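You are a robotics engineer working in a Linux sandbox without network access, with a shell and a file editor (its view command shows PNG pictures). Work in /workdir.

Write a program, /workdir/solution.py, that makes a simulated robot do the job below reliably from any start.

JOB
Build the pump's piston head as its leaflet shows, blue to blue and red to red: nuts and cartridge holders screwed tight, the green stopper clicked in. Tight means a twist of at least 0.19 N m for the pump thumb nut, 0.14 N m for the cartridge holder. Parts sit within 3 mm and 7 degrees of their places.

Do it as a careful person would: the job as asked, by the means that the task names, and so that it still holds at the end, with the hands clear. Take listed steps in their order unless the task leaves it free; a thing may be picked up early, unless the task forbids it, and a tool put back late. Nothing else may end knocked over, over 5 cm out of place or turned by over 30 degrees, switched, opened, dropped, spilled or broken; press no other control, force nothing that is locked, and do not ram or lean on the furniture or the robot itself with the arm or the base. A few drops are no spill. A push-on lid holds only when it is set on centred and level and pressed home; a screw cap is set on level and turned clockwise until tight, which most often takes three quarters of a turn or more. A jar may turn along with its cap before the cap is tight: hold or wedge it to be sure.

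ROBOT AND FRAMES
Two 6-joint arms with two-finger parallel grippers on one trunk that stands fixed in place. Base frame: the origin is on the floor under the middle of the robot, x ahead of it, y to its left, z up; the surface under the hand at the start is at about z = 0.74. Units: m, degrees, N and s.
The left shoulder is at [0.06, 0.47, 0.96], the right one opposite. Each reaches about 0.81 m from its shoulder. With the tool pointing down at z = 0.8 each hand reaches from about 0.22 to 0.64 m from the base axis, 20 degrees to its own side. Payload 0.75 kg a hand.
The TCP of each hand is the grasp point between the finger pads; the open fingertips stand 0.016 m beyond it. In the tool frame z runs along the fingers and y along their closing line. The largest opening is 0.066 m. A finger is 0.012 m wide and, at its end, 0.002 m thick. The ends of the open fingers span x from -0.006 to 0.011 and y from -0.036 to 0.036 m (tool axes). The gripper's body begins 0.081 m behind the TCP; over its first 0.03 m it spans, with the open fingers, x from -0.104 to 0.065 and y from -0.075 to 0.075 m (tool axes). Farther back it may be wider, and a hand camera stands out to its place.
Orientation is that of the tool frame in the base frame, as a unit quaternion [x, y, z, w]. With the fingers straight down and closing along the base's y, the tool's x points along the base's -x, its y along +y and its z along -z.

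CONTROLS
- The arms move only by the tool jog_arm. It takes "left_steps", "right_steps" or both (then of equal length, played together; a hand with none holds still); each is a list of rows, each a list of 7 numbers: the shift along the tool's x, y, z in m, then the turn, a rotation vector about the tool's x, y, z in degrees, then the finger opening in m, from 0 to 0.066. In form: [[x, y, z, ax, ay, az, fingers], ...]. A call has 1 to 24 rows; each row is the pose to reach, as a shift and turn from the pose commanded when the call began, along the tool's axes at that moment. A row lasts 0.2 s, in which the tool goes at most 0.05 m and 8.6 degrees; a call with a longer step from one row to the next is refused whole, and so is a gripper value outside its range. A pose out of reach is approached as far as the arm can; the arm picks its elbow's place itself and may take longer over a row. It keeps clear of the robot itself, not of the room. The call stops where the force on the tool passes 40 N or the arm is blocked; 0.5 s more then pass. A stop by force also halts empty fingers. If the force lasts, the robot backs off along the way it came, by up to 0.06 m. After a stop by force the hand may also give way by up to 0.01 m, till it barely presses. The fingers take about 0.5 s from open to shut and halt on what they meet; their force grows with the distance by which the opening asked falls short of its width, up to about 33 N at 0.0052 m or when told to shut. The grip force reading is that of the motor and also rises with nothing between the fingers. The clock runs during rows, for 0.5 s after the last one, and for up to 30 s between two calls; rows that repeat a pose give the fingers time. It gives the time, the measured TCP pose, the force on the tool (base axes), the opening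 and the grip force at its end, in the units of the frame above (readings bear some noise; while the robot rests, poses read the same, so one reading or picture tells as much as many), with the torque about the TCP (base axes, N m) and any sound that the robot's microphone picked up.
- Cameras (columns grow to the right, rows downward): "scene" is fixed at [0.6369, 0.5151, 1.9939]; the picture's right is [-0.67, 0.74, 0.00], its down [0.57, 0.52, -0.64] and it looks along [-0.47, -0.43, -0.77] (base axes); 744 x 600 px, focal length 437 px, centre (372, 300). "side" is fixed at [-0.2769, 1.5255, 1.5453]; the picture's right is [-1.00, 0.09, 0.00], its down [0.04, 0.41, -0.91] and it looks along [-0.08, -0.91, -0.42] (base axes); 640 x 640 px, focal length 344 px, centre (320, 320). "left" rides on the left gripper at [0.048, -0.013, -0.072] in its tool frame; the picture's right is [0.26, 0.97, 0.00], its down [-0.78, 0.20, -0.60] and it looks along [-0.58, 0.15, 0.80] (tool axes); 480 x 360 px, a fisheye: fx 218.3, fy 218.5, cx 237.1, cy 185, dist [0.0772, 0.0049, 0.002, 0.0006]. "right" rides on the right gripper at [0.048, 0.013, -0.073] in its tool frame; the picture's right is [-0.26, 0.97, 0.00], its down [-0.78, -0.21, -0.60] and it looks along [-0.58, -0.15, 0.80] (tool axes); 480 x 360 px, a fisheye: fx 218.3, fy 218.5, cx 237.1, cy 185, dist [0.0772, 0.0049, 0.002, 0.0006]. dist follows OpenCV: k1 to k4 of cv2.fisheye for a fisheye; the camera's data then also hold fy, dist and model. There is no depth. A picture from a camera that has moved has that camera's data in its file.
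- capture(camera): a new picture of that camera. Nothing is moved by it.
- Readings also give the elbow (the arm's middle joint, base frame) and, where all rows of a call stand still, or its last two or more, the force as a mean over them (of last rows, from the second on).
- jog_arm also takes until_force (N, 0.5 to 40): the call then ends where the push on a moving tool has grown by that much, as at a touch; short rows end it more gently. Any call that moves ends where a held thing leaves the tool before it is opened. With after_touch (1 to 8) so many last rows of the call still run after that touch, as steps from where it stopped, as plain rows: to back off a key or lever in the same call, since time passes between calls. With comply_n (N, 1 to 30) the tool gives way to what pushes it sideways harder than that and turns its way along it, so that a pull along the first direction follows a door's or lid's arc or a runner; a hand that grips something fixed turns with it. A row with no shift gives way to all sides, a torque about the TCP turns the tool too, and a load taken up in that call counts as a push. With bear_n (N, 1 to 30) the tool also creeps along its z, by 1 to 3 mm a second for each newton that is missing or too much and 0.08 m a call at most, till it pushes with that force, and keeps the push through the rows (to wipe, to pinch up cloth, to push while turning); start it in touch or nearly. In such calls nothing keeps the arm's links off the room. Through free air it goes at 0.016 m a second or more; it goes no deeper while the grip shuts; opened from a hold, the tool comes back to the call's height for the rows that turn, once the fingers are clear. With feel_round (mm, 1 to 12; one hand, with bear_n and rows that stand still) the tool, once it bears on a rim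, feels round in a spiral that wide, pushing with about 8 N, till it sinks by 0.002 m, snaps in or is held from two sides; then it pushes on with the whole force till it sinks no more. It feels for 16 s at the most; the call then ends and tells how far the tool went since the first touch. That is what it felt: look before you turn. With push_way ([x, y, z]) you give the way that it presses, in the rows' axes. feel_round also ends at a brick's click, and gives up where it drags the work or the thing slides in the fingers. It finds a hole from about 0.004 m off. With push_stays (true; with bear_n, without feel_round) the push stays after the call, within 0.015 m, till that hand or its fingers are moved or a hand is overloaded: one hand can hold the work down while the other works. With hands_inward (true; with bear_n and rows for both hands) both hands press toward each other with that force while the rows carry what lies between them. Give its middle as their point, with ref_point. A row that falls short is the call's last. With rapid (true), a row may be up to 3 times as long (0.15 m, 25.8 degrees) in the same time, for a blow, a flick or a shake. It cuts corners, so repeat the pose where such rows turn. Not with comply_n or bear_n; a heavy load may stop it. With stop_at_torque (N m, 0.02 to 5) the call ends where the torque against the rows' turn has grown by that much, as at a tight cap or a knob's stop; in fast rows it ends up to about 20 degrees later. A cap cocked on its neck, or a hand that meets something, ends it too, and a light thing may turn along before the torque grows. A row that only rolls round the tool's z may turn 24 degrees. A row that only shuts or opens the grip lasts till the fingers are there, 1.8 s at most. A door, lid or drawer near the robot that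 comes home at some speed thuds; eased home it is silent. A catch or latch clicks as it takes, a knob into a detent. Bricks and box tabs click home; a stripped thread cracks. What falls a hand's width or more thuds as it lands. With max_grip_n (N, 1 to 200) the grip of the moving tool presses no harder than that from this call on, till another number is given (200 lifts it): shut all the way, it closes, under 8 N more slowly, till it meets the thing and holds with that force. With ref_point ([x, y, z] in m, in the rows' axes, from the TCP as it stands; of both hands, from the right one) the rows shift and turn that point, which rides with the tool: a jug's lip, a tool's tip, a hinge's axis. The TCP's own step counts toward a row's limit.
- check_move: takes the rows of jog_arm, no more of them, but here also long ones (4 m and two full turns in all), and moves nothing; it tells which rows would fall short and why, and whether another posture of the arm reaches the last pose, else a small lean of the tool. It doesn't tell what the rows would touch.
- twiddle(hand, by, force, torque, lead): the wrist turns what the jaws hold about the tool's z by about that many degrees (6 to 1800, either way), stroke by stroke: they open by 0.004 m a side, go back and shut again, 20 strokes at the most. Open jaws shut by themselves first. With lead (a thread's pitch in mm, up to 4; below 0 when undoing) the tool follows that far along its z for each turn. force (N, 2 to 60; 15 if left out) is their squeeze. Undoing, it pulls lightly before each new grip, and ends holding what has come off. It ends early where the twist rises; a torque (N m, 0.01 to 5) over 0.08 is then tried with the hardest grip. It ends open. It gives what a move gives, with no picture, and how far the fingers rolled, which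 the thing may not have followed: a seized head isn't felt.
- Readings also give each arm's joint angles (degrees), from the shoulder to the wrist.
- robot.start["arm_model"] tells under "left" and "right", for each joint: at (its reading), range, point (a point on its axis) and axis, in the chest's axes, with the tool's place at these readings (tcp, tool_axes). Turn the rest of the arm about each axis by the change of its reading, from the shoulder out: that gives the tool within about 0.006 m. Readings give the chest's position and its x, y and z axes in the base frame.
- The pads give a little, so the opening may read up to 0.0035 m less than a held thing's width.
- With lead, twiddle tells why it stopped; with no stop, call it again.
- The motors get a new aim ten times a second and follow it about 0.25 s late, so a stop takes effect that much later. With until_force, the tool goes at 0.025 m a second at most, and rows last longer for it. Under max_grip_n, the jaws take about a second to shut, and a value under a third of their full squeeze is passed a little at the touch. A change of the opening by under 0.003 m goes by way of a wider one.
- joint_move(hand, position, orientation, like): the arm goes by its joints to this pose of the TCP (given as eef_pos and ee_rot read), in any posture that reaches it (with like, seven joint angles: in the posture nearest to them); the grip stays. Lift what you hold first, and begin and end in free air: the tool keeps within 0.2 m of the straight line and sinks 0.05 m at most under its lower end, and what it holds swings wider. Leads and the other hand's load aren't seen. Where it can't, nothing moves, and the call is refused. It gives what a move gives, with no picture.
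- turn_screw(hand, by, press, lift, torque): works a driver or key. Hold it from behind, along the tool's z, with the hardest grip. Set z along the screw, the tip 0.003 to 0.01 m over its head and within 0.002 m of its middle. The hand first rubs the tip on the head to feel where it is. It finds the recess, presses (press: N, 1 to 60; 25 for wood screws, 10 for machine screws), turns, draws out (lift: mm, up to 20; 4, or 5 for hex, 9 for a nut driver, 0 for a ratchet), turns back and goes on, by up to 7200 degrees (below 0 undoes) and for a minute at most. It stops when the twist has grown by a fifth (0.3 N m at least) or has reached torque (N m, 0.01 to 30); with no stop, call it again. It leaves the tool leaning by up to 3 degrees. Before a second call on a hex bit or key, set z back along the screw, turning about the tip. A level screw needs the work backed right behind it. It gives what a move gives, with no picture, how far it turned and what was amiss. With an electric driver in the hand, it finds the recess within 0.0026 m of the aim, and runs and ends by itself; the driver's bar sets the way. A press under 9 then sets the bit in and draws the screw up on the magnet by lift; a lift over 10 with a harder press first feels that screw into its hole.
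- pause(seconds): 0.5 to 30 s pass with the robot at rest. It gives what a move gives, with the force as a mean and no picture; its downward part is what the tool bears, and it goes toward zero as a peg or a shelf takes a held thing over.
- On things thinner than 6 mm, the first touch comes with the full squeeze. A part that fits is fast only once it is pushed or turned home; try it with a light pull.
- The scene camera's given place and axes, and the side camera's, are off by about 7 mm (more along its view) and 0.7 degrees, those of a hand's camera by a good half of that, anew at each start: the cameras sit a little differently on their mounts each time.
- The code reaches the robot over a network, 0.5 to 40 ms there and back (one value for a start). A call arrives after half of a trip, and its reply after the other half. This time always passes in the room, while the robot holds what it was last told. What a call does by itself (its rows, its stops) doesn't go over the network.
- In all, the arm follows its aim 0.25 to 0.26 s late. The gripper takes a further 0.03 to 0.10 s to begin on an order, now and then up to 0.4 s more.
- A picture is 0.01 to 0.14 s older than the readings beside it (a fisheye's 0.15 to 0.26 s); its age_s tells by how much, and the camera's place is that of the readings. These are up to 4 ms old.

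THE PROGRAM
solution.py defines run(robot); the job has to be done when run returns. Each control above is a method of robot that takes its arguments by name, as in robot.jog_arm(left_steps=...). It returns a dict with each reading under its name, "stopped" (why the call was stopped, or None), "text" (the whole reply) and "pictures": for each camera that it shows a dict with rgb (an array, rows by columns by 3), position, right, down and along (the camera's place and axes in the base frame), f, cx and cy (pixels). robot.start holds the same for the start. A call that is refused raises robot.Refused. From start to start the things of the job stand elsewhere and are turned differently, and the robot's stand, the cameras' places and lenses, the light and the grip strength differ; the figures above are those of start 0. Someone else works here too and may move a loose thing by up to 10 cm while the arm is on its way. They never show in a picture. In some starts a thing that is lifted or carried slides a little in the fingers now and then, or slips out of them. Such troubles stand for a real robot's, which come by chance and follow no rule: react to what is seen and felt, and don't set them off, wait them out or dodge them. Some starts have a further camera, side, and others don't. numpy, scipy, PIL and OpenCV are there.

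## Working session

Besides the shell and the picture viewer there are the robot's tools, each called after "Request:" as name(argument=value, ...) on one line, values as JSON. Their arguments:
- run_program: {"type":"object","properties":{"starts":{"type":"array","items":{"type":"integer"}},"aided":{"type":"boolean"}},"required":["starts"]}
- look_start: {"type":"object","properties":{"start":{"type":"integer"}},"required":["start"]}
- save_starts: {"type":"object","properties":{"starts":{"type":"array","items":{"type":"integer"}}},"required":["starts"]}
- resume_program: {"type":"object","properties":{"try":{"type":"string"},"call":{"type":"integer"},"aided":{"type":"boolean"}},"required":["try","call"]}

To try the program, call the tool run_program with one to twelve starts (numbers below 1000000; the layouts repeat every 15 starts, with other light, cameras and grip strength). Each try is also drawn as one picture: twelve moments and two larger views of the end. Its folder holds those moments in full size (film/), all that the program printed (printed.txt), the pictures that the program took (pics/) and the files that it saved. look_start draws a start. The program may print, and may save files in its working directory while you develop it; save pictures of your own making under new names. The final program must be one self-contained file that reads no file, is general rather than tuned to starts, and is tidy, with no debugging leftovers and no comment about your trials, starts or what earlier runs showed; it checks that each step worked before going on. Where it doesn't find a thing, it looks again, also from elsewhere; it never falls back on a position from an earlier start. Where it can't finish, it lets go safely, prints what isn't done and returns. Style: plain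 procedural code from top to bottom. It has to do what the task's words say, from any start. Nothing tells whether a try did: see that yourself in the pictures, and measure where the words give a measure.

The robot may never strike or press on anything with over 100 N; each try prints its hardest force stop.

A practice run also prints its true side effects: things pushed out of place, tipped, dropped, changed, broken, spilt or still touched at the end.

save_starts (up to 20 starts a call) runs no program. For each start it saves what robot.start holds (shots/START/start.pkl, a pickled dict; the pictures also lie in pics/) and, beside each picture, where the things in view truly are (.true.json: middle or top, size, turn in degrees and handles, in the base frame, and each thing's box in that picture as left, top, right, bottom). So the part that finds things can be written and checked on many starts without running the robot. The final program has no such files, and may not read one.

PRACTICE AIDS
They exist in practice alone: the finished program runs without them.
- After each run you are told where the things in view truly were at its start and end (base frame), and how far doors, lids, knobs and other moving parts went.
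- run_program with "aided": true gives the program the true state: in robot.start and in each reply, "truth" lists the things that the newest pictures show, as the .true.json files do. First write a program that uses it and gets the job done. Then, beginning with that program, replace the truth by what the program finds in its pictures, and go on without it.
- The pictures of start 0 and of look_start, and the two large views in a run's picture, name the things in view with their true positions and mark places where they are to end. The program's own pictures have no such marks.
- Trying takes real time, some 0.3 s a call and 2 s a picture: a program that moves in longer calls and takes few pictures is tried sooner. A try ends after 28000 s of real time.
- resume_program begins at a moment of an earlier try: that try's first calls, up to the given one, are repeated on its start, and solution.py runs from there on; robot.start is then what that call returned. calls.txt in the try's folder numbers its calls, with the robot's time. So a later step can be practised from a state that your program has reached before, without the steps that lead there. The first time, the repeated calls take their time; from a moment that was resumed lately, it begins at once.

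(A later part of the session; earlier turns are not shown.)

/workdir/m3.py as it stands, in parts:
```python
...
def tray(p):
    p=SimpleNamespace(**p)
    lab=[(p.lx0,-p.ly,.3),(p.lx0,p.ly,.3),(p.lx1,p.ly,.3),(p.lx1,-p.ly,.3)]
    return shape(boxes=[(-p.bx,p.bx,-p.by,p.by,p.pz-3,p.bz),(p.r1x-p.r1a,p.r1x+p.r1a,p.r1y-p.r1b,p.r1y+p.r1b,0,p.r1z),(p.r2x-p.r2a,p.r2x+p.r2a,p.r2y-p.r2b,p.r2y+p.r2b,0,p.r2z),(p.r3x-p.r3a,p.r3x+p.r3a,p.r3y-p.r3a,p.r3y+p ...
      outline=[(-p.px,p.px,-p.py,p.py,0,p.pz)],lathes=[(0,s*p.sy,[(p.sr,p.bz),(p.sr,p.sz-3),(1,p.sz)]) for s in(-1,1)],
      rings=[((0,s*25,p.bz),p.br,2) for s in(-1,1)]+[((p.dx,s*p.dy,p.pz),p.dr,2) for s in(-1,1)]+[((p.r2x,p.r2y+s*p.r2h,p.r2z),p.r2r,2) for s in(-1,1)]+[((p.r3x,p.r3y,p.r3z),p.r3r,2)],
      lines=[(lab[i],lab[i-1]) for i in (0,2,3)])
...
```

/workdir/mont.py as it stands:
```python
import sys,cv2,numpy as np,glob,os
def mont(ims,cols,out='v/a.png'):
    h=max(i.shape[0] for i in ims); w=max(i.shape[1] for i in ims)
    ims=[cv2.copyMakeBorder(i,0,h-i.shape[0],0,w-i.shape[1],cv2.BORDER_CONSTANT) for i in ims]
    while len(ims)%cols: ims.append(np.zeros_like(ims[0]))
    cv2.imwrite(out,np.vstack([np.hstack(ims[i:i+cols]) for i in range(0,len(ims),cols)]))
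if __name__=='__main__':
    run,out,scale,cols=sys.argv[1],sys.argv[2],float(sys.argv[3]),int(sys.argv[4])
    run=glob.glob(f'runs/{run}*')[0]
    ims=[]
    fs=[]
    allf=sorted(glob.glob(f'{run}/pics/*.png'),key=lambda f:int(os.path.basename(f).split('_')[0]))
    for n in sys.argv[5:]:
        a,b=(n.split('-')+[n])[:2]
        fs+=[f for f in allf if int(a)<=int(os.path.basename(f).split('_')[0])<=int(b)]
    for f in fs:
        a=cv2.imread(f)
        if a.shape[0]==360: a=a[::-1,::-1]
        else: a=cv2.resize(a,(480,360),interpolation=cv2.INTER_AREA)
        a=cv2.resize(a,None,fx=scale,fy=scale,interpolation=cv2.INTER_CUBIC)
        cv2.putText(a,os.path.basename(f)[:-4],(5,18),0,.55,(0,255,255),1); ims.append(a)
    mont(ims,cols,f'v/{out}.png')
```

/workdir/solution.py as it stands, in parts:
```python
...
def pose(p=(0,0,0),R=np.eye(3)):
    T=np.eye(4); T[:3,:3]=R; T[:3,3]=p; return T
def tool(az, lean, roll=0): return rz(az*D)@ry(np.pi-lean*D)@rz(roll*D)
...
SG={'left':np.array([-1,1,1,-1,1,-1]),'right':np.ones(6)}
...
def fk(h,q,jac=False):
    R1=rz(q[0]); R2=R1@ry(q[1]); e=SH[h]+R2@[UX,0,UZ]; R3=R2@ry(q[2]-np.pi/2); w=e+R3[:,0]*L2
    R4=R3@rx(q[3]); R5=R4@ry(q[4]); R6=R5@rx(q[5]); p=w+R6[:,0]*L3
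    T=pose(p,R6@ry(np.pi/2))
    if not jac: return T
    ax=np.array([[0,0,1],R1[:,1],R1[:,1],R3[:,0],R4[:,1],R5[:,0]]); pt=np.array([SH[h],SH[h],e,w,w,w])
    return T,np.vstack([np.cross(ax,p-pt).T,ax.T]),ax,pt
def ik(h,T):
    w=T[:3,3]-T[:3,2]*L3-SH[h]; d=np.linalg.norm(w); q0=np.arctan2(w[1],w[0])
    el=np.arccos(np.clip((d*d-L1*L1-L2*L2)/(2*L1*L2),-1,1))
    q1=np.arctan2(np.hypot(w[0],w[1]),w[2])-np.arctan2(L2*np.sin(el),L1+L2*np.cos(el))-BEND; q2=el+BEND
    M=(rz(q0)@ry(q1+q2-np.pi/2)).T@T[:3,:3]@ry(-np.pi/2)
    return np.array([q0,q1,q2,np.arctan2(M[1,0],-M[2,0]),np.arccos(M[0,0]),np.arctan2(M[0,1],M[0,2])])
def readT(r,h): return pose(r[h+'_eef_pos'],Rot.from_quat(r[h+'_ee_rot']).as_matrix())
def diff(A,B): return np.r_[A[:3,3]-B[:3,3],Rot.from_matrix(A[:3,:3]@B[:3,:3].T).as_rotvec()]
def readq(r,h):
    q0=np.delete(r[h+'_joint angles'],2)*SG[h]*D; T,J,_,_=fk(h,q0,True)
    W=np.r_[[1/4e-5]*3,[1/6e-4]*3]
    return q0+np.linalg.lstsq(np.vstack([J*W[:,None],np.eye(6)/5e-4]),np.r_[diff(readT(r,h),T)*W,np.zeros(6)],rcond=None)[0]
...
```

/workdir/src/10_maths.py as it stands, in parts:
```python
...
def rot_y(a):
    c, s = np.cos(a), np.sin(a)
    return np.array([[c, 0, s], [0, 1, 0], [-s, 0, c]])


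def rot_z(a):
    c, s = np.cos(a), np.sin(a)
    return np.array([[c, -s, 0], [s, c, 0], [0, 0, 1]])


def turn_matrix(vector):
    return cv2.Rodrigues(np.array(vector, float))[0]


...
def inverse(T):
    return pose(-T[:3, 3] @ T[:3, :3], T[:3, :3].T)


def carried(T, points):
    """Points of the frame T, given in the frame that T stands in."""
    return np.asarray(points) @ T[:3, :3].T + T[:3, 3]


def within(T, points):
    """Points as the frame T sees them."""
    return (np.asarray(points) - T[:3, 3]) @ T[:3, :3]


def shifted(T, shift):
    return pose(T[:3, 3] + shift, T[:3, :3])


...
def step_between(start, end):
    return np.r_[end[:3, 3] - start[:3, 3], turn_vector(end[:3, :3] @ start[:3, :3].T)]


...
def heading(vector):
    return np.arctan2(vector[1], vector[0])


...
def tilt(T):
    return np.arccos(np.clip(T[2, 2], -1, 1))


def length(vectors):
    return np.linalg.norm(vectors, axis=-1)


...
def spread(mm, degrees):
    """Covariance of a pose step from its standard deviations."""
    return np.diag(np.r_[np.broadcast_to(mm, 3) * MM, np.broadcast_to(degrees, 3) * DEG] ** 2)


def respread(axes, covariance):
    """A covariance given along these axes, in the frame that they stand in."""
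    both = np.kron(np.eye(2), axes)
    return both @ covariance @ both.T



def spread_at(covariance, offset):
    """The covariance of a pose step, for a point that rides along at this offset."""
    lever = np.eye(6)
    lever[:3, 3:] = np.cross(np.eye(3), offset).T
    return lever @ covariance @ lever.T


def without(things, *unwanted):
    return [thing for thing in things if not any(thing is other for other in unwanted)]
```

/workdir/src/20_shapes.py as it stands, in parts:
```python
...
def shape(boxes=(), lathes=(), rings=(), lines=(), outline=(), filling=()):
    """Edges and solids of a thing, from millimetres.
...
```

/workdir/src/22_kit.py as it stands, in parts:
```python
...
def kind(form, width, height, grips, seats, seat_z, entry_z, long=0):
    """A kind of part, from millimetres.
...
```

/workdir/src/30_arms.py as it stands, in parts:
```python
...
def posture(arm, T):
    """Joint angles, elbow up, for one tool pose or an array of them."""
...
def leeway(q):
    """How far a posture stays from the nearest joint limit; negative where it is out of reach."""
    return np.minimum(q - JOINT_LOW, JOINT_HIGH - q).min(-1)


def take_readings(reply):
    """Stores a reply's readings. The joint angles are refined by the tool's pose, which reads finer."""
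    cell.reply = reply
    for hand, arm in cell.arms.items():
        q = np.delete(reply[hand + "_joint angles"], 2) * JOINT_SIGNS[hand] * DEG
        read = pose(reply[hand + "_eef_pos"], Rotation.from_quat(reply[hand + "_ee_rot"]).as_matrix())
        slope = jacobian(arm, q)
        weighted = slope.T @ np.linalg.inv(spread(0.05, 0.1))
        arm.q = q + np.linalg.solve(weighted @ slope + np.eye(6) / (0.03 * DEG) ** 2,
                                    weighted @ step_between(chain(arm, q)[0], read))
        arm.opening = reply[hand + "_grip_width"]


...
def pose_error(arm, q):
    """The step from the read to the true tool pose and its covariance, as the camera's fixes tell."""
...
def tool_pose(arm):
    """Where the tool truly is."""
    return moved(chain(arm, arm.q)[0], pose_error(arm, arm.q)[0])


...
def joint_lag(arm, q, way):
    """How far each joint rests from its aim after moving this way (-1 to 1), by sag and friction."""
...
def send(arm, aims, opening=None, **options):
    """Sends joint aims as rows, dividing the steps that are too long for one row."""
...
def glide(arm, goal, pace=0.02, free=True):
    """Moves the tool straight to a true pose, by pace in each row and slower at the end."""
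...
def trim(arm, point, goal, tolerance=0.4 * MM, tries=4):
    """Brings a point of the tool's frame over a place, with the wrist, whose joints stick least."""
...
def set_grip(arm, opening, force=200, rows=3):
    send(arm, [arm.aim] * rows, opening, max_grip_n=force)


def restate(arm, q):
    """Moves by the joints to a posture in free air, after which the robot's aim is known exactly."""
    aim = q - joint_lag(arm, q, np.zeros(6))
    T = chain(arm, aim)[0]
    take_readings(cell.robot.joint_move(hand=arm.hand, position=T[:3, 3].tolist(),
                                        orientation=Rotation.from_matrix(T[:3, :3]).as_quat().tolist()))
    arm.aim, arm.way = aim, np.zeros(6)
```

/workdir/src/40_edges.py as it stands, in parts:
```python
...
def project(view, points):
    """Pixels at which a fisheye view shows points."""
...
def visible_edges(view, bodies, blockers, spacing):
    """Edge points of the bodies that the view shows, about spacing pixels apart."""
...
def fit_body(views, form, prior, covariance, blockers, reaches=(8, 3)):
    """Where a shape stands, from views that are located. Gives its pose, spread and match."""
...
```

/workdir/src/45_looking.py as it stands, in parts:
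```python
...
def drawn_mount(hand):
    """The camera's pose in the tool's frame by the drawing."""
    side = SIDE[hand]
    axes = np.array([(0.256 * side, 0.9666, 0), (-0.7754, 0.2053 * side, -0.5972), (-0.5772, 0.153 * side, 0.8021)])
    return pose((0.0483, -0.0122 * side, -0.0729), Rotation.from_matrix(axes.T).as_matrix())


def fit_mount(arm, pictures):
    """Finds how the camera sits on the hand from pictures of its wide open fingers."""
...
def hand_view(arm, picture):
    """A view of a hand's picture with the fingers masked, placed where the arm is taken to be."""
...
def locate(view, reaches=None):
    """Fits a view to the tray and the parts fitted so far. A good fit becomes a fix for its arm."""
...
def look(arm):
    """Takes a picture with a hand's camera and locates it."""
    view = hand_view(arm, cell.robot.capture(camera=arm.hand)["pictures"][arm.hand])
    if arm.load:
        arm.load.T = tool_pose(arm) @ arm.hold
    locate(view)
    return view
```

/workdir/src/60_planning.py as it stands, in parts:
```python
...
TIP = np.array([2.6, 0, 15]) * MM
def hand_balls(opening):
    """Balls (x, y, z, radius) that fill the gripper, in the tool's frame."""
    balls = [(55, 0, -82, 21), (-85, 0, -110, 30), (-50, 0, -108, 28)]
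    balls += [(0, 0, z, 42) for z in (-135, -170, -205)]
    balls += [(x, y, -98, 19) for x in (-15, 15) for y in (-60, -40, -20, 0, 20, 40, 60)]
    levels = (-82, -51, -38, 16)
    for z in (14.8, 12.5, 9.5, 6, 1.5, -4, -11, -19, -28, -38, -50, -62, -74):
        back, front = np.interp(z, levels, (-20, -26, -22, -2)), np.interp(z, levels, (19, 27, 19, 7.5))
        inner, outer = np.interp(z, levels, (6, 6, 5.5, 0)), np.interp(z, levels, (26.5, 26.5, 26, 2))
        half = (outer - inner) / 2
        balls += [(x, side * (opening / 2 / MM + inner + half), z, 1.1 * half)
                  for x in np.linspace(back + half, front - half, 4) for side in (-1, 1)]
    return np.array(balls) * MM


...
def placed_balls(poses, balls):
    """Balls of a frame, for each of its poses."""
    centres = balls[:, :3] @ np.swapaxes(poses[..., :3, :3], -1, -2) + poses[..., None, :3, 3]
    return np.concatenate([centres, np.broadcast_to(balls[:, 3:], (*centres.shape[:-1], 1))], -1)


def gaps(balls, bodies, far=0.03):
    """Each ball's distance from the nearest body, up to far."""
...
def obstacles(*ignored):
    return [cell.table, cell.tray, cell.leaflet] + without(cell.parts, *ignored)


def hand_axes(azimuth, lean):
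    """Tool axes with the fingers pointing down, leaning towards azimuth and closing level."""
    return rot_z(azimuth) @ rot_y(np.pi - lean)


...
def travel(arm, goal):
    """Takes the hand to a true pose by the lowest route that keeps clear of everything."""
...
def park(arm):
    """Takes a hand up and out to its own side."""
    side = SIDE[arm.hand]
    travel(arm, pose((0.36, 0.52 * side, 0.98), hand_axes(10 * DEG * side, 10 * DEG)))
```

```bash
cd /workdir && sed -i 's/balls = \[(55, 0, -82, 21), (-85/balls = [(53, -12, -86, 15), (53, 12, -86, 15), (-85/' src/60_planning.py && cat >> src/60_planning.py <<'E'


def grip_pose(azimuth, lean, height):
    """The tool in a part's frame when it pinches the part's axis at this height."""
    axes = hand_axes(azimuth, lean)
    return pose(height * UP - axes @ TIP, axes)


def grip_table(kind):
    """All grips on a kind of part, by height, lean and azimuth."""
    leans = np.arange(-45 if kind.long else 0, 66, 5) * DEG
    azimuths = np.array([-90, 90]) * DEG if kind.long else np.arange(-180, 180, 10) * DEG
    return np.array([[[grip_pose(azimuth, lean, height) for azimuth in azimuths] for lean in leans]
                     for height, _ in kind.grips])


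def stance_costs(arm, tools, opening, rise, bodies):
    """How awkward each tool pose is; infinite where it, or the pose higher by rise, can't be taken."""
    costs = np.full(tools.shape[:-2], np.inf)
    q = posture(arm, tools)
    if leeway(q).max() < -5 * DEG:
        return costs
    error = pose_error(arm, q.reshape(-1, 6)[np.argmin(np.abs(q[..., 3]) + np.abs(q[..., 5]) - 5 * leeway(q))])[0]
    read = tools.copy()
    read[..., :3, :3], read[..., :3, 3] = turn_matrix(-error[3:]) @ tools[..., :3, :3], tools[..., :3, 3] - error[:3]
    q = posture(arm, read)
    spare = np.minimum(leeway(q), leeway(posture(arm, pose(rise * UP) @ read)))
    usable = spare > 0
    balls = hand_balls(opening)
    room = gaps(placed_balls(tools[usable], balls), bodies) / (1 + length(balls[:, :3] - TIP) / 0.07)
    costs[usable] = (np.where(room.min(1, initial=1) > 0, np.exp(-np.abs(room) / (1.3 * MM)).sum(1), np.inf)
                     + 2 * np.exp(-spare[usable] / (4 * DEG)) + 0.3 * q[usable, 3] ** 2 + 0.15 * q[usable, 5] ** 2)
    return costs


def grip_costs(arm, part, T, rise, slack):
    """The cost of each grip in the table, with the part at T and the jaws wider than it by slack."""
    return np.array([stance_costs(arm, T @ grips, min(width + slack, WIDEST), rise, obstacles(part))
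                     for grips, (_, width) in zip(part.kind.table, part.kind.grips)])


def plan_carry(part, targets, rise):
    """The cheapest arm and grip that take a part to one of the target poses in one go, or None."""
    table, best = part.kind.table, None
    for arm in cell.arms.values():
        taking = grip_costs(arm, part, part.T, 0.035, 0.014) + 4 * (1 + table[..., 2, 2])
        for target in targets if np.isfinite(taking).any() else ():
            leaving = grip_costs(arm, part, target, rise, 0.008)
            total = taking + (leaving if part.kind.long else leaving.min(2, keepdims=True))
            level, lean, first = np.unravel_index(total.argmin(), total.shape)
            last = first if part.kind.long else leaving[level, lean].argmin()
            if total.min() < (best.cost if best else np.inf):
                best = SimpleNamespace(cost=total.min(), arm=arm, width=part.kind.grips[level, 1], target=target,
                                       taking=table[level, lean, first], leaving=table[level, lean, last])
    return best
E
cat > build.py <<'E'
import sys,glob
s='\n'.join(open(f).read().rstrip('\n')+'\n' for f in sorted(glob.glob('/workdir/src/*.py')))
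for f in sys.argv[1:]: s+='\n\n'+open(f).read()
compile(s,'solution.py','exec'); open('/workdir/solution.py','w').write(s); print(len(s.splitlines()),'lines')
E
cat > dev.py <<'E'
import pickle, time, json, traceback
np.set_printoptions(precision=2, suppress=True, linewidth=200)
LOG = []
def log(*a):
    s = '%6.1f ' % cell.reply['time_s'] + ' '.join(('%.2f' % x if isinstance(x, (float, np.floating)) else str(x)) for x in a)
    LOG.append(s); open('log.txt', 'a').write(s + '\n')
def mmdeg(s): return np.r_[s[:3] / MM, s[3:] / DEG]
def intray(T): return mmdeg(step_between(np.eye(4), inverse(cell.tray.T) @ T))
def ptray(T): return np.r_[within(cell.tray.T, T[:3, 3]) / MM, T[:2, 2] / DEG]
NV = [0]
def snap(v, name, bodies=None):
    im = cv2.resize(v.image.astype('u1')[..., ::-1].copy(), None, fx=2, fy=2, interpolation=cv2.INTER_CUBIC)
    bodies = [cell.tray] + cell.parts if bodies is None else bodies
    if bodies:
        for q in project(v, visible_edges(v, bodies, [], 2)[0]): im[int(round(q[1] * 2 + .5)), int(round(q[0] * 2 + .5))] = (255, 0, 255)
    NV[0] += 1
    cv2.imwrite('v%03d_%s.jpg' % (NV[0], name.replace(' ', '_')), im[::-1, ::-1], [cv2.IMWRITE_JPEG_QUALITY, 93])
E
cat > cheat.py <<'E'
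NAMES = {'pump piston': 'piston', 'pump thumb nut': 'thumb nut', 'inlet check cartridge': 'inlet cartridge', 'outlet check cartridge': 'outlet cartridge', 'purge stopper': 'stopper'}
def truth_parts(tr):
    out = []
    for t in tr:
        n = NAMES.get(t['name'], t['name'])
        if n in KINDS:
            out.append(SimpleNamespace(name=n, kind=KINDS[n], shape=KINDS[n].shape, fitted=False, T=pose([*t['centre'][:2], t['foot_top_z'][0]], rot_z((t['yaw'] + 90) * DEG * bool(KINDS[n].long)))))
    return out
def setup(robot):
    cell.robot = robot
    cell.arms = {h: SimpleNamespace(hand=h, shoulder=np.array([.06, .47 * SIDE[h], .96]), fixes=[], lags=np.zeros((2, 6)), asked=WIDEST, load=None, mount=drawn_mount(h)) for h in HANDS}
    take_readings(robot.start)
    for k in KINDS.values(): k.table = grip_table(k)
    cell.parts = truth_parts(robot.start['truth'])
    c = np.mean([p.T[:3, 3] for p in cell.parts if p.name == 'piston'], 0)
    T = pose([c[0] + .065, c[1] - .275, TRAY_FLOOR])
    cell.tray = SimpleNamespace(T=T, shape=TRAY); cell.table = SimpleNamespace(T=T, shape=TABLE)
    cell.leaflet = SimpleNamespace(T=T @ pose((.15, 0, -.006), rot_y(35 * DEG)), shape=shape(filling=[(0, 10, -350, 350, 0, 320)]))
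    for arm in cell.arms.values():
        s = SIDE[arm.hand]; pics = []
        restate(arm, posture(arm, pose(carried(T, (-.14, .3 * s, .24)), hand_axes(-20 * DEG * s, 12 * DEG))))
    for arm in cell.arms.values():
        s = SIDE[arm.hand]
        pics = [robot.start['pictures'][arm.hand], robot.capture(camera=arm.hand)['pictures'][arm.hand]]
        fit_mount(arm, pics); v = hand_view(arm, pics[1]); locate(v); log('first', v.match, v.support, mmdeg(step_between(drawn_mount(arm.hand), arm.mount)))
        travel(arm, pose(carried(T, (-.09, .17 * s, .17)), hand_axes(-35 * DEG * s, 20 * DEG)))
        v = look(arm); log('second', v.match, v.support, mmdeg(arm.fixes[-1].error))
        park(arm)
def save_state(name='state.pkl'):
    d = dict(vars(cell)); d.pop('robot'); d.pop('reply'); pickle.dump(d, open(name, 'wb'))
E
cat > e1.py <<'E'
def pick(part, plan, force=200):
    arm = plan.arm
    arm.asked = min(plan.width + .024, WIDEST)
    travel(arm, shifted(part.T @ plan.taking, .04 * UP))
    v = look(arm); log('hover', v.match, v.support, mmdeg(arm.fixes[-1].error), 'miss', mmdeg(step_between(shifted(part.T @ plan.taking, .04 * UP), tool_pose(arm))))
    b = fit_body([v], part.shape, part.T, spread((3, 3, .2), (.1, .1, 2 if part.kind.long else .01)), without([cell.tray] + cell.parts, part))
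    log('part', b.match, b.support, mmdeg(step_between(part.T, b.T))); part.T = b.T; snap(v, 'hover')
    goal = part.T @ plan.taking
    arm.asked = min(plan.width + .014, WIDEST)
    glide(arm, goal, .012); log('down', mmdeg(step_between(goal, tool_pose(arm))))
    trim(arm, TIP, carried(goal, TIP), .7 * MM); log('trim', mmdeg(step_between(goal, tool_pose(arm))))
    set_grip(arm, 0, force, 5)
    log('grip', arm.opening / MM, cell.reply[arm.hand + '_grasp_force'], mmdeg(step_between(goal, tool_pose(arm))))
    arm.load = part; arm.hold = inverse(tool_pose(arm)) @ part.T
    arm.hold[1, 3] -= carried(arm.hold, carried(plan.taking, TIP))[1]
    glide(arm, shifted(tool_pose(arm), .035 * UP), .012, free=False)
def see_hold(arm, name):
    part = arm.load; v = look(arm); tool = v.C @ inverse(arm.mount); T = tool @ arm.hold
    cov = spread_at(respread(tool[:3, :3], spread((1.5, .7, 1), (1.5, 3, .5))), T[:3, 3] - carried(tool, TIP))
    b = fit_body([v], part.shape, T, cov, [cell.tray] + without(cell.parts, part))
    new = inverse(tool) @ b.T
    log(name, 'cam', v.match, v.support, mmdeg(arm.fixes[-1].error), 'held', b.match, b.support, 'dhold', mmdeg(step_between(arm.hold, new)), 'at', ptray(b.T))
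    part.T = b.T; snap(v, name)
    return new
def place(part, plan, depth):
    arm = plan.arm; k = part.kind
    spin = inverse(plan.taking @ inverse(plan.leaving))
    above = shifted(plan.target @ spin, (k.entry_z - k.seat_z) * UP)
    travel(arm, shifted(above, .02 * UP) @ inverse(arm.hold))
    arm.hold = see_hold(arm, 'above')
    glide(arm, shifted(above, .005 * UP) @ inverse(arm.hold), .006); log('near', ptray(tool_pose(arm) @ arm.hold))
    for i in range(4):
        trim(arm, arm.hold[:3, 3], above[:3, 3], tries=1); log('trim', ptray(tool_pose(arm) @ arm.hold))
    see_hold(arm, 'near')
    start = tool_pose(arm); z0 = (start @ arm.hold)[2, 3] - TRAY_FLOOR
    for d in np.arange(.004, z0 - depth * MM, .004):
        glide(arm, shifted(above, (z0 - d - k.entry_z) * UP) @ inverse(arm.hold), .05, free=False)
        log('  z', (z0 - d) / MM, ptray(tool_pose(arm) @ arm.hold), cell.reply[arm.hand + '_contact_force'], (arm.q - arm.aim) / DEG, arm.opening / MM)
        if (tool_pose(arm) @ arm.hold)[2, 3] - TRAY_FLOOR - (z0 - d) > .012: break
    see_hold(arm, 'in')
    arm.way = np.zeros(6); send(arm, [arm.q - joint_lag(arm, arm.q, arm.way)])
    set_grip(arm, plan.width + .008); arm.load = None
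    glide(arm, shifted(tool_pose(arm), .04 * UP))
    v = look(arm); b = fit_body([v], part.shape, pose(np.r_[plan.target[:2, 3], part.T[2, 3]]), spread((.5, .5, 4), .5), [cell.tray] + without(cell.parts, part))
    part.T = b.T; part.fitted = True; log('after', b.match, ptray(b.T)); snap(v, 'after')
def run(robot):
    setup(robot)
    try:
        for name, depth in (('piston', 0), ('guide bush', 30), ('wash seal', 40)):
            k = KINDS[name]
            for y in k.seats:
                part = [p for p in cell.parts if p.name == name and not p.fitted][0]
                t0 = time.process_time(); plan = plan_carry(part, [cell.tray.T @ pose((0, y, k.seat_z))], k.entry_z - k.seat_z + .02)
                log('PLAN', name, y, plan.arm.hand, plan.cost, 180 - tilt(plan.taking) / DEG, heading(-plan.taking[:3, 0]) / DEG, heading(-plan.leaving[:3, 0]) / DEG, time.process_time() - t0)
                park(cell.arms[OTHER[plan.arm.hand]])
                pick(part, plan); place(part, plan, depth)
    except Exception: log(traceback.format_exc()); log(cell.reply['text'])
    save_state()
E
python3 build.py dev.py cheat.py e1.py
cat > fake.py <<'E'
# kinematic stand-in for catching coding errors
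import sys,os,pickle,json,numpy as np
g={}; exec(compile(open('/workdir/solution.py').read(),'/workdir/solution.py','exec'),g)
sys.path.insert(0,'/workdir'); import kin0
from scipy.spatial.transform import Rotation as R
class Fake:
    class Refused(Exception): pass
    def __init__(s,n):
        s.start=pickle.load(open(f'/workdir/shots/{n}/start.pkl','rb')); s.start['truth']=json.load(open(f'/workdir/shots/{n}/pics/000_scene.true.json'))['things']
        s.T={h:kin0.readT(s.start,h) for h in('left','right')}; s.w=dict(left=.066,right=.066); s.t=0
    def rep(s):
        r=dict(s.start,time_s=s.t,stopped=None)
        for h in s.T:
            q=kin0.ik(h,s.T[h])+np.radians([0,.3,.3,0,0,0]); T=kin0.fk(h,q); r[h+'_eef_pos']=T[:3,3]; r[h+'_ee_rot']=R.from_matrix(T[:3,:3]).as_quat(); r[h+'_joint angles']=np.insert(np.degrees(q)*kin0.SG[h],2,0); r[h+'_grip_width']=s.w[h]
        return r
    def jog_arm(s,**k):
        for h in s.T:
            if h+'_steps' in k:
                r=k[h+'_steps'][-1]; s.T[h]=s.T[h]@kin0.pose(r[:3],R.from_rotvec(r[3:6],degrees=True).as_matrix()); s.w[h]=r[6]; s.t+=.5+.2*len(k[h+'_steps'])
        return s.rep()
    def joint_move(s,hand,position,orientation): s.T[hand]=kin0.pose(position,R.from_quat(orientation).as_matrix()); return s.rep()
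    def pause(s,seconds): return s.rep()
    def capture(s,camera): return s.start
os.makedirs('/tmp/fake',exist_ok=True); os.chdir('/tmp/fake'); os.system('rm -f *')
g['run'](Fake(int(sys.argv[1])))
E
export OMP_NUM_THREADS=1; time python3 fake.py 0; grep -v "  z" /tmp/fake/log.txt | grep -A12 -E "Trace" ; grep PLAN /tmp/fake/log.txt
```

```text
958 linesTraceback (most recent call last):
  File "/workdir/fake.py", line 25, in <module>
    g['run'](Fake(int(sys.argv[1])))
    ~~~~~~~~^^^^^^^^^^^^^^^^^^^^^^^^
  File "/workdir/solution.py", line 947, in run
    setup(robot)
    ~~~~~^^^^^^^
  File "/workdir/solution.py", line 895, in setup
    v = look(arm); log('second', v.match, v.support, mmdeg(arm.fixes[-1].error))
                                                           ~~~~~~~~~^^^^
IndexError: list index out of range

real	0m0.556s
user	0m0.433s
sys	0m0.063s
```

```bash
cd /workdir && sed -i 's/mmdeg(arm.fixes\[-1\].error)/err(arm)/g' cheat.py e1.py && echo 'def err(arm): return mmdeg(pose_error(arm, arm.q)[0])' >> dev.py && python3 build.py dev.py cheat.py e1.py; export OMP_NUM_THREADS=1; time python3 fake.py 0; grep -v "  z" /tmp/fake/log.txt | grep -A12 -E "Trace" ; grep PLAN /tmp/fake/log.txt
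```

```text
959 lines
  10.0 PLAN piston 0.03 left 1.37 20.00 -50.00 -80.00 0.12
  52.1 PLAN piston -0.03 left 1.29 30.00 -80.00 -50.00 0.10
  85.1 PLAN guide bush 0.03 left 2.56 20.00 -30.00 -80.00 0.15
 118.9 PLAN guide bush -0.03 left 2.82 30.00 -70.00 -30.00 0.13
 153.3 PLAN wash seal 0.03 left 2.88 20.00 -60.00 -80.00 0.11
 190.5 PLAN wash seal -0.03 left 3.51 25.00 10.00 -50.00 0.10
real	0m3.774s
user	0m3.647s
sys	0m0.144s
```

Request:
run_program(starts=[0], aided=true)

```text
start 0: the program ran to its end; ended at 234 s after 195 calls; force stops 0; side effects: none; picture: runs/006_start0/film.png
truly, at the start (base frame, m): pump piston middle [0.44, 0.3, 0.78], turned -90.0 degrees; guide bush middle [0.261, 0.045, 0.746], turned -16.0 degrees; wash seal middle [0.455, 0.216, 0.75], turned 18.0 degrees; piston seal middle [0.394, 0.378, 0.744], turned -123.0 degrees; pump piston middle [0.44, 0.25, 0.78], turned -90.0 degrees; guide bush middle [0.265, -0.129, 0.746], turned -71.0 degrees; wash seal middle [0.488, 0.273, 0.75], turned -80.0 degrees; piston seal middle [0.311, 0.186, 0.75], turned 64.0 degrees; wash housing middle [0.54, 0.225, 0.761], turned -90.0 degrees; pump head middle [0.54, -0.225, 0.767], turned -90.0 degrees; inlet check cartridge middle [0.342, -0.278, 0.762], turned -88.0 degrees; outlet check cartridge middle [0.335, -0.313, 0.762], turned 106.0 degrees; pump thumb nut middle [0.398, 0.227, 0.754], turned -95.0 degrees; cartridge holder middle [0.41, -0.06, 0.765], turned 156.0 degrees; pump thumb nut middle [0.405, -0.296, 0.754], turned 26.0 degrees; cartridge holder middle [0.325, -0.232, 0.765], turned -51.0 degrees
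truly, at the end (base frame, m): pump piston middle [0.505, 0.025, 0.808], turned -123.0 degrees; guide bush middle [0.505, 0.024, 0.806], turned 2.0 degrees; wash seal middle [0.505, 0.025, 0.816], turned 8.0 degrees; piston seal middle [0.394, 0.378, 0.744], turned -123.0 degrees; pump piston middle [0.505, -0.025, 0.808], turned -59.0 degrees; guide bush middle [0.265, -0.129, 0.746], turned -71.0 degrees; wash seal middle [0.505, -0.025, 0.804], turned -151.0 degrees; piston seal middle [0.311, 0.186, 0.75], turned 64.0 degrees; wash housing middle [0.54, 0.225, 0.761], turned -90.0 degrees; pump head middle [0.54, -0.225, 0.767], turned -90.0 degrees; inlet check cartridge middle [0.342, -0.278, 0.762], turned -88.0 degrees; outlet check cartridge middle [0.335, -0.313, 0.762], turned 106.0 degrees; pump thumb nut middle [0.398, 0.227, 0.754], turned -95.0 degrees; cartridge holder middle [0.41, -0.06, 0.765], turned 156.0 degrees; pump thumb nut middle [0.405, -0.296, 0.754], turned 26.0 degrees; cartridge holder middle [0.325, -0.232, 0.765], turned -51.0 degrees
```

```bash
cd /workdir && ls runs/006_start0 | tr '\n' ' '; head -95 runs/006_start0/log.txt | cut -c1-220
```

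```text
calls.txt film film.png log.txt pics printed.txt solution.py state.pkl v001_hover.jpg v002_above.jpg v003_near.jpg v004_in.jpg v005_after.jpg v006_hover.jpg v007_above.jpg v008_near.jpg v009_in.jpg v010_after.jpg v011_hover.jpg v012_above.jpg v013_near.jpg v014_in.jpg v015_after.jpg v016_hover.jpg v017_above.jpg v018_near.jpg v019_in.jpg v020_after.jpg v021_hover.jpg v022_above.jpg v023_near.jpg v024_in.jpg v025_after.jpg v026_hover.jpg v027_above.jpg v028_near.jpg v029_in.jpg v030_after.jpg    3.5 first 0.90 385.91 [ 6.14  1.45 -5.5  -0.15 -0.14  0.1 ]
   5.3 second 0.83 405.57 [ 0.55  1.49 -0.77 -0.56  1.07  0.17]
   8.7 first 0.87 366.45 [ 1.43  3.88 -4.5  -0.01  0.02 -0.06]
  10.5 second 0.85 408.59 [-0.26 -2.52 -0.61  0.7   0.45  1.15]
  13.7 PLAN piston 0.03 left 1.33 20.00 -50.00 -80.00 0.12
  17.9 hover 0.87 264.81 [ 1.86  0.75 -0.64 -1.3   0.6   0.23] miss [ 2.29 -0.28  1.89 -0.43  0.23 -0.08]
  17.9 part 0.70 84.92 [-0.31  0.2   0.11  0.01  0.04  0.  ]
  19.7 down [ 1.07 -1.56  1.75 -0.23 -0.26 -0.1 ]
  21.5 trim [-0.46  0.05 -0.31  0.38  0.13 -0.07]
  23.3 grip 6.60 33.10 [-0.15 -1.04 -0.22  0.1  -0.15 -0.15]
  28.8 above cam 0.73 403.26 [ 0.97  1.14  0.63 -1.2   1.29 -0.57] held 0.64 92.87 dhold [-2.15  0.23  1.11 -0.27 -1.25  0.01] at [-0.65 23.37 68.92 -0.26  1.29]
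  30.4 near [-1.86 25.59 52.31  0.21 -0.47]
  31.3 trim [ 1.8  24.   52.85 -0.54 -0.2 ]
  32.2 trim [-0.34 25.64 52.23 -0.07 -0.58]
  33.2 trim [-0.24 25.53 52.23 -0.09 -0.56]
  34.1 trim [-0.12 25.42 52.34 -0.11 -0.54]
  34.1 near cam 0.73 383.35 [ 0.68  1.37  0.35 -1.14  1.36 -0.48] held 0.77 109.08 dhold [-0.06  0.1   0.49  0.02  0.65 -0.  ] at [-0.41 25.6  51.56  0.06 -1.22]
  35.3   z 48.08 [ 0.02 25.36 47.94  0.07 -0.01] [3.2, -4.6, 4.6] [-0.16  0.41  0.1   0.12  0.38  0.11] 6.80
  36.4   z 44.08 [ 0.2  24.55 44.67  0.06  0.1 ] [3.6, -2.2, 3.9] [ 0.2   0.44 -0.06  0.08  0.38 -0.06] 6.80
  37.5   z 40.08 [ 0.29 24.58 40.67  0.09  0.06] [3.5, -2.9, 4.1] [ 0.19  0.5  -0.19  0.12  0.48 -0.26] 6.80
  38.6   z 36.08 [-0.03 25.1  32.78 -0.06  0.03] [7.3, -7.7, 2.0] [ 0.19  0.47  0.61  0.07 -0.29  0.31] 6.80
  39.8   z 32.08 [-0.04 25.11 32.59 -0.05  0.02] [-7.5, 6.2, 0.9] [ 0.19  0.27  0.95  0.13 -0.16  0.38] 6.80
  40.9   z 28.08 [ 0.06 25.2  27.88 -0.14  0.03] [-6.3, 6.3, 1.4] [ 0.17  0.21  0.53  0.17 -0.02  0.35] 6.80
  42.0   z 24.08 [ 0.85 23.86 27.67 -0.37  0.24] [1.2, 0.3, 3.3] [0.12 0.02 0.91 0.22 0.13 0.22] 6.80
  43.2   z 20.08 [ 1.25 23.27 27.49 -0.38  0.42] [6.7, -4.9, 12.5] [-0.25 -0.23  0.02  0.2   0.41 -0.11] 6.80
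  44.3   z 16.08 [ 1.72 22.98 27.49 -0.41  0.56] [-12.7, 10.7, 10.6] [-0.21 -0.5  -0.2   0.16  0.77 -0.44] 6.80
  45.4   z 12.08 [ 2.43 20.55 27.17 -0.44  1.24] [-2.2, 1.9, 17.5] [-0.03 -0.7  -0.38 -0.38  0.7  -0.27] 6.80
  45.4 in cam 0.72 381.11 [ 0.35  1.38  0.61 -1.09  1.33 -0.34] held 0.79 72.63 dhold [ 5.83 -1.33 -2.14  1.64  6.68 -0.06] at [-0.63 26.74 27.46  2.29 -5.18]
  49.1 after 0.75 [ 0.04 25.35 27.19  0.07 -0.58]
  49.1 PLAN piston -0.03 left 1.31 25.00 -70.00 -50.00 0.11
  53.5 hover 0.83 365.26 [ 2.52  0.63  1.31 -1.35  0.57  0.23] miss [ 0.18  0.19  2.11 -0.06 -0.41 -0.09]
  53.5 part 0.75 95.02 [ 0.07  0.21  0.04 -0.    0.02 -0.  ]
  55.3 down [ 1.09  0.75  1.84  0.2  -0.23  0.08]
  56.2 trim [ 0.32  0.25  0.52 -0.06 -0.01  0.07]
  58.0 grip 6.60 33.60 [-0.09  0.56  0.11 -0.28  0.19 -0.13]
  63.5 above cam 0.84 505.37 [ 1.46  2.05  0.74 -0.78  1.16 -0.38] held 0.83 125.05 dhold [-1.2   0.05  0.07  0.08 -1.43 -0.  ] at [ -0.06 -24.49  68.2   -0.75   1.14]
  65.0 near [ -1.66 -22.6   51.02   0.46  -0.22]
  66.0 trim [  0.94 -26.11  51.94  -0.05   0.37]
  66.9 trim [ -1.04 -24.6   50.4    0.44  -0.15]
  67.8 trim [ -0.43 -25.03  51.     0.42  -0.14]
  68.8 trim [  0.22 -26.1   51.14   0.25   0.06]
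  68.8 near cam 0.88 562.20 [ 1.26  2.3  -0.05 -0.65  1.29 -0.37] held 0.79 118.44 dhold [-0.06 -0.09  0.05  0.2  -0.21 -0.01] at [ -0.05 -25.65  50.21   0.38   0.2 ]
  70.0   z 46.39 [  0.98 -25.34  49.15  -0.17   0.01] [15.9, -17.8, -1.8] [ 0.16  3.25 -0.06 -0.05  0.49  0.03] 6.60
  71.1   z 42.39 [  1.35 -26.04  40.74  -0.23   0.09] [5.0, -3.8, 3.0] [ 0.07  0.32  0.14  0.25 -0.15 -0.01] 6.60
  72.2   z 38.39 [  1.37 -26.05  40.84  -0.24   0.09] [6.8, -7.7, -2.6] [-0.17  3.38 -0.22  0.26  0.42 -0.03] 6.60
  73.3   z 34.39 [  0.95 -25.31  32.57  -0.11   0.35] [5.3, -6.2, 4.0] [-0.08 -0.1   1.05 -0.13 -0.72  0.25] 6.80
  74.5   z 30.39 [  0.4  -24.94  30.02  -0.06   0.1 ] [-11.3, 12.5, -0.4] [ 0.2  -0.1   1.4  -0.21 -0.71  0.1 ] 6.80
  75.6   z 26.39 [  1.25 -26.01  28.6   -0.15   0.12] [-15.0, 18.3, 4.4] [ 0.16  0.12  0.49 -0.11  0.44 -0.02] 6.80
  76.7   z 22.39 [  2.49 -27.54  28.66  -0.43   0.51] [2.2, -1.6, 10.8] [ 0.14 -0.12 -0.38  0.12  0.37 -0.18] 6.80
  77.9   z 18.39 [  3.33 -28.54  28.52  -0.79   0.89] [6.5, -6.3, 16.8] [ 0.03 -0.66  0.08  0.2  -0.06 -0.2 ] 6.80
  79.0   z 14.39 [  3.42 -28.52  28.56  -0.81   0.91] [-5.2, 4.8, 16.2] [-0.14 -0.96 -0.09  0.21  0.39 -0.21] 6.80
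  79.0 in cam 0.86 458.91 [ 1.07  2.31 -0.37 -0.66  1.19 -0.31] held 0.68 66.97 dhold [ 6.18 -0.76 -2.97  1.09  7.08 -0.06] at [ -1.88 -23.51  27.8    4.47  -3.91]
  82.4 after 0.73 [ -0.54 -24.7   27.97   0.25  -0.09]
  82.4 PLAN guide bush 0.03 left 2.57 20.00 -100.00 -80.00 0.15
  87.1 hover 0.70 166.11 [ 1.09 -0.02  1.89 -0.6   1.36  0.35] miss [ 0.34 -3.87 -0.52 -0.2   0.28  0.04]
  87.1 part 0.70 112.24 [-0.76  0.25 -0.08 -0.02  0.   -0.  ]
  88.9 down [ 1.72 -0.54 -1.96  0.03  0.12 -0.03]
  91.7 trim [ 0.73 -0.22 -2.58 -0.13  0.63  0.24]
  93.4 grip 22.70 32.90 [ 0.82  0.08 -2.78 -0.06  0.63  0.26]
  97.9 above cam 0.75 371.74 [ 0.64  1.42  0.46 -1.21  1.29 -0.51] held 0.72 74.06 dhold [-0.82  0.32  1.95  0.39  2.   -0.02] at [ -0.24  26.59 106.18   0.91  -2.24]
  99.3 near [ 0.88 24.73 96.77 -0.41 -0.26]
 100.2 trim [-0.86 26.77 95.32  0.08 -0.48]
 101.2 trim [-0.07 25.08 95.97 -0.18  0.  ]
 101.2 trim [-0.07 25.08 95.97 -0.18  0.  ]
 101.2 trim [-0.07 25.08 95.97 -0.18  0.  ]
 101.2 near cam 0.77 382.66 [ 0.79  1.16  0.52 -1.25  1.24 -0.38] held 0.70 72.58 dhold [-0.23  0.02  0.39 -0.04 -0.13  0.  ] at [ 0.27 24.53 95.49 -0.25  0.25]
 102.3   z 91.82 [ 0.76 24.86 93.53 -0.16  0.06] [-8.3, 6.2, 4.4] [-0.08  0.08  0.26  0.16  0.07 -0.08] 22.70
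 103.5   z 87.82 [ 1.51 23.99 93.35 -0.3   0.29] [-2.1, 1.7, 7.1] [-0.11 -0.09 -0.37  0.14  0.3  -0.31] 22.70
 104.6   z 83.82 [ 0.42 24.82 82.95  0.1   0.05] [3.5, -3.5, 3.1] [-0.1   0.32 -0.01  0.02 -0.03 -0.28] 22.70
 105.7   z 79.82 [ 0.08 25.07 77.63  0.08  0.04] [5.2, -5.2, 3.7] [-0.07  0.28  0.34  0.01 -0.34 -0.25] 22.70
 106.9   z 75.82 [ 1.77 24.01 75.35 -0.04  0.02] [-4.3, 3.0, 0.9] [-0.11  0.66  0.39  0.2   0.09 -0.42] 22.70
 108.0   z 71.82 [ 1.82 23.92 75.46 -0.18 -0.02] [5.6, -5.8, -2.1] [-0.15  3.36 -0.93  0.38  0.68 -0.49] 22.70
 109.1   z 67.82 [ 0.85 24.43 67.55 -0.06 -0.06] [0.9, -2.1, 2.4] [-0.13  0.48 -0.44  0.17  0.25 -0.06] 22.70
 110.2   z 63.82 [ 0.49 24.39 64.75 -0.08 -0.03] [3.8, -4.7, 3.6] [-0.15  0.3  -0.31  0.15  0.28 -0.03] 22.70
 111.4   z 59.82 [ 0.07 24.46 59.86  0.05  0.01] [3.8, -5.9, 3.7] [-0.14  0.32 -0.17  0.05  0.19 -0.09] 22.70
 112.5   z 55.82 [ 0.08 24.1  57.46 -0.06  0.05] [3.1, -4.6, 4.8] [-0.18  0.15 -0.16  0.11  0.21 -0.16] 22.70
 113.7   z 51.82 [ 0.08 24.09 52.76 -0.01  0.03] [2.9, -4.3, 4.1] [-0.18  0.24 -0.2   0.11  0.2  -0.22] 22.70
 114.8   z 47.82 [ 0.54 22.88 51.5  -0.16  0.4 ] [7.4, -7.5, 10.2] [-0.19  0.01 -0.17 -0.1   0.05 -0.2 ] 22.70
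 115.9   z 43.82 [ 1.34 22.18 51.04 -0.4   0.64] [5.8, -5.9, 14.2] [-0.18 -0.31 -0.18 -0.24  0.02 -0.25] 22.70
 117.0   z 39.82 [ 1.74 21.83 51.   -0.52  0.84] [3.9, -3.8, 16.1] [-0.15 -0.66 -0.21 -0.44  0.23 -0.11] 22.70
 118.2   z 35.82 [ 1.79 21.6  50.8  -0.59  0.89] [-2.4, 1.5, 18.5] [-0.17 -1.04 -0.21 -0.36  0.49 -0.28] 22.70
 118.2 in cam 0.69 349.21 [ 0.81  1.06  0.64 -1.25  1.14 -0.3 ] held 0.88 58.77 dhold [ 0.17 -0.13 -0.22  0.98  3.24 -0.05] at [ 1.67 21.66 51.    0.81 -2.02]
 121.8 after 0.69 [ 0.57 24.15 52.1  -0.23  0.07]
 121.8 PLAN guide bush -0.03 right 2.90 20.00 10.00 80.00 0.13
 130.5 hover 0.76 260.06 [-1.12 -5.03 -1.95 -0.69  1.07  0.22] miss [ 0.71 -2.08 -2.9  -0.51  0.27 -0.39]
 130.5 part 0.63 104.60 [-1.02  1.03 -0.19 -0.    0.03 -0.  ]
 131.5 down [ 1.67 -0.23 21.44  0.05  0.23 -0.07]
 135.0 trim [-0.8  -1.92 19.74 -0.63  0.71  0.55]
 136.7 grip 0.00 25.40 [-1.6  -1.66 19.58 -0.73  0.71  0.55]
 142.4 above cam 0.80 366.88 [ 1.12 -2.21  0.62  1.82  0.12  2.13] held 0.31 44.59 dhold [ 1.88  1.69  1.04 -1.25 -1.15  0.02] at [  2.52 -31.28 139.85  -0.39  -2.77]
 145.0 near [  6.78 -23.92 126.34  -2.25  -1.9 ]
 146.0 trim [ -2.13 -25.76 123.08  -0.04  -1.  ]
 146.9 trim [ -0.08 -26.44 122.85  -0.49  -0.85]
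 147.8 trim [ -0.05 -24.62 121.97  -0.56  -1.22]
 147.8 trim [ -0.05 -24.62 121.97  -0.56  -1.22]
```

```bash
cd /workdir && sed -n 105,118p runs/006_start0/calls.txt | cut -c1-400; tail -n +96 runs/006_start0/log.txt | grep -v "  z" | cut -c1-200
cat > sn.py <<'E'
import sys,glob,cv2,os
from mont import mont
run=glob.glob(f'runs/{sys.argv[1]}')[0]; cols=int(sys.argv[2]); sc=float(sys.argv[3]); crop=sys.argv[4]=='c'
fs=sorted(glob.glob(run+'/v*.jpg')); ims=[]
for n in sys.argv[5:]:
    if n[0].isdigit():
        a,b=(n.split('-')+[n])[:2]; sel=[f for f in fs if int(a)<=int(os.path.basename(f)[1:4])<=int(b)]
    else: sel=[f for f in fs if n in os.path.basename(f)]
    for f in sel:
        a=cv2.imread(f)
        if crop: a=a[220:660,240:720]
        a=cv2.resize(a,None,fx=sc,fy=sc,interpolation=cv2.INTER_AREA if sc<1 else cv2.INTER_CUBIC); cv2.putText(a,os.path.basename(f)[1:-4],(4,16),0,.5,(0,255,255),1); ims.append(a)
mont(ims,cols)
E
python3 sn.py 006_start0 4 1 c 1 3 4 5 11 13 14 16
```

```text
105 121.8 s capture
106 126.8 s jog_arm
107 130.5 s jog_arm
108 130.5 s capture
109 131.5 s jog_arm
110 132.2 s jog_arm
111 133.1 s jog_arm
112 134.1 s jog_arm
113 135.0 s jog_arm
114 136.7 s jog_arm
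115 138.4 s jog_arm
116 142.4 s jog_arm
117 142.4 s capture
118 145.0 s jog_arm
 147.8 near cam 0.79 362.34 [ 1.41 -2.2   0.86  1.81  0.2   2.14] held 0.33 48.12 dhold [-0.58 -1.72  1.37  1.84 -4.92 -0.07] at [  2.3  -23.86 121.36  -3.2   -5.78]
 149.0 in cam 0.79 354.55 [ 1.27 -2.18  0.54  1.72  0.18  2.29] held 0.20 25.18 dhold [-3.88 -1.04  0.31  1.17 -2.94 -0.04] at [  3.27 -22.11 144.6   -2.87  -3.69]
 152.5 after 0.24 [ -0.17 -24.76 153.08  -0.1    0.1 ]
 152.5 PLAN wash seal 0.03 left 5.00 20.00 -70.00 -80.00 0.12
 160.1 hover 0.78 324.04 [ 1.51  0.85  0.63 -1.03  0.76  0.35] miss [0.34 1.91 0.02 0.18 0.02 0.26]
 160.1 part 0.88 88.56 [-0.38  0.72 -0.08  0.01  0.01  0.  ]
 161.9 down [-2.07  1.96 -1.05  0.27  0.29 -0.25]
 163.8 trim [ 0.15  0.56 -1.02 -0.1  -0.32 -0.19]
 165.5 grip 18.70 32.70 [-0.44 -1.44 -1.1  -0.48 -0.25 -0.25]
 170.4 above cam 0.74 363.15 [ 0.53  1.23  0.54 -1.17  1.28 -0.47] held 0.71 61.43 dhold [-3.45  0.25  1.54  0.06  2.61 -0.  ] at [ -1.57  20.25 107.37   0.62  -2.73]
 172.0 near [-1.   25.42 97.96  0.15  0.1 ]
 172.9 trim [-0.36 25.46 97.68 -0.15  0.2 ]
 173.8 trim [-0.2  25.02 98.13 -0.1   0.38]
 173.8 trim [-0.2  25.02 98.13 -0.1   0.38]
 173.8 trim [-0.2  25.02 98.13 -0.1   0.38]
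 173.8 near cam 0.75 375.32 [ 0.9   1.38  0.41 -1.21  1.19 -0.39] held 0.73 63.82 dhold [-0.57  0.18  1.07 -0.41 -0.1   0.02] at [ 0.07 24.39 97.35 -0.53  0.35]
 187.5 in cam 0.72 360.14 [ 0.76  1.1   0.62 -1.27  1.15 -0.35] held 0.73 22.57 dhold [ 0.34  0.24 -0.07  3.14  0.02 -0.16] at [ 1.68 22.01 63.21  2.69  1.41]
 191.5 after 0.84 [-0.25 24.52 64.2  -0.01 -0.2 ]
 191.5 PLAN wash seal -0.03 left 4.62 25.00 10.00 -60.00 0.10
 198.0 hover 0.88 202.68 [ 0.26  4.6  -0.74 -0.71 -0.13  0.66] miss [ 2.89  3.99 -1.04 -0.39 -0.61 -0.05]
 198.0 part 0.59 61.15 [ 0.62  0.07 -0.15 -0.02  0.03 -0.  ]
 199.8 down [ 1.39 -0.52  0.57 -0.3  -0.33  0.36]
 203.5 trim [ 0.21 -0.72 -0.   -0.24  0.41  0.54]
 205.2 grip 19.10 33.00 [-0.61  0.17  0.19  0.1   0.84  0.78]
 210.8 above cam 0.86 478.47 [ 2.15  1.99  2.43 -1.22  0.88 -0.61] held 0.73 65.04 dhold [-1.42  0.5   0.38 -2.4   0.02  0.11] at [  1.18 -26.   110.83  -1.73  -0.96]
 212.4 near [ -1.02 -26.25  97.15  -0.06   0.01]
 213.3 trim [ -1.78 -23.59  94.15   0.27  -0.65]
 214.2 trim [ -0.41 -23.95  94.29  -0.11  -0.54]
 215.2 trim [ -0.43 -24.08  94.3   -0.08  -0.49]
 216.1 trim [  0.48 -26.72  93.77  -0.28   0.49]
 216.1 near cam 0.86 487.10 [ 0.94  2.15  0.69 -0.89  1.22 -0.48] held 0.74 67.15 dhold [-1.07  0.34  1.31 -1.33 -6.28  0.07] at [  0.32 -27.53  91.39  -4.17   4.92]
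 230.8 in cam 0.79 313.44 [ 0.96  1.95  0.31 -0.78  1.16 -0.29] held 0.79 22.13 dhold [-0.34  0.05  0.02 -0.43 -0.85  0.02] at [  2.6  -28.78  50.97  -1.59   1.09]
 234.4 after 0.74 [  0.12 -25.27  52.54   0.09  -0.16]
```

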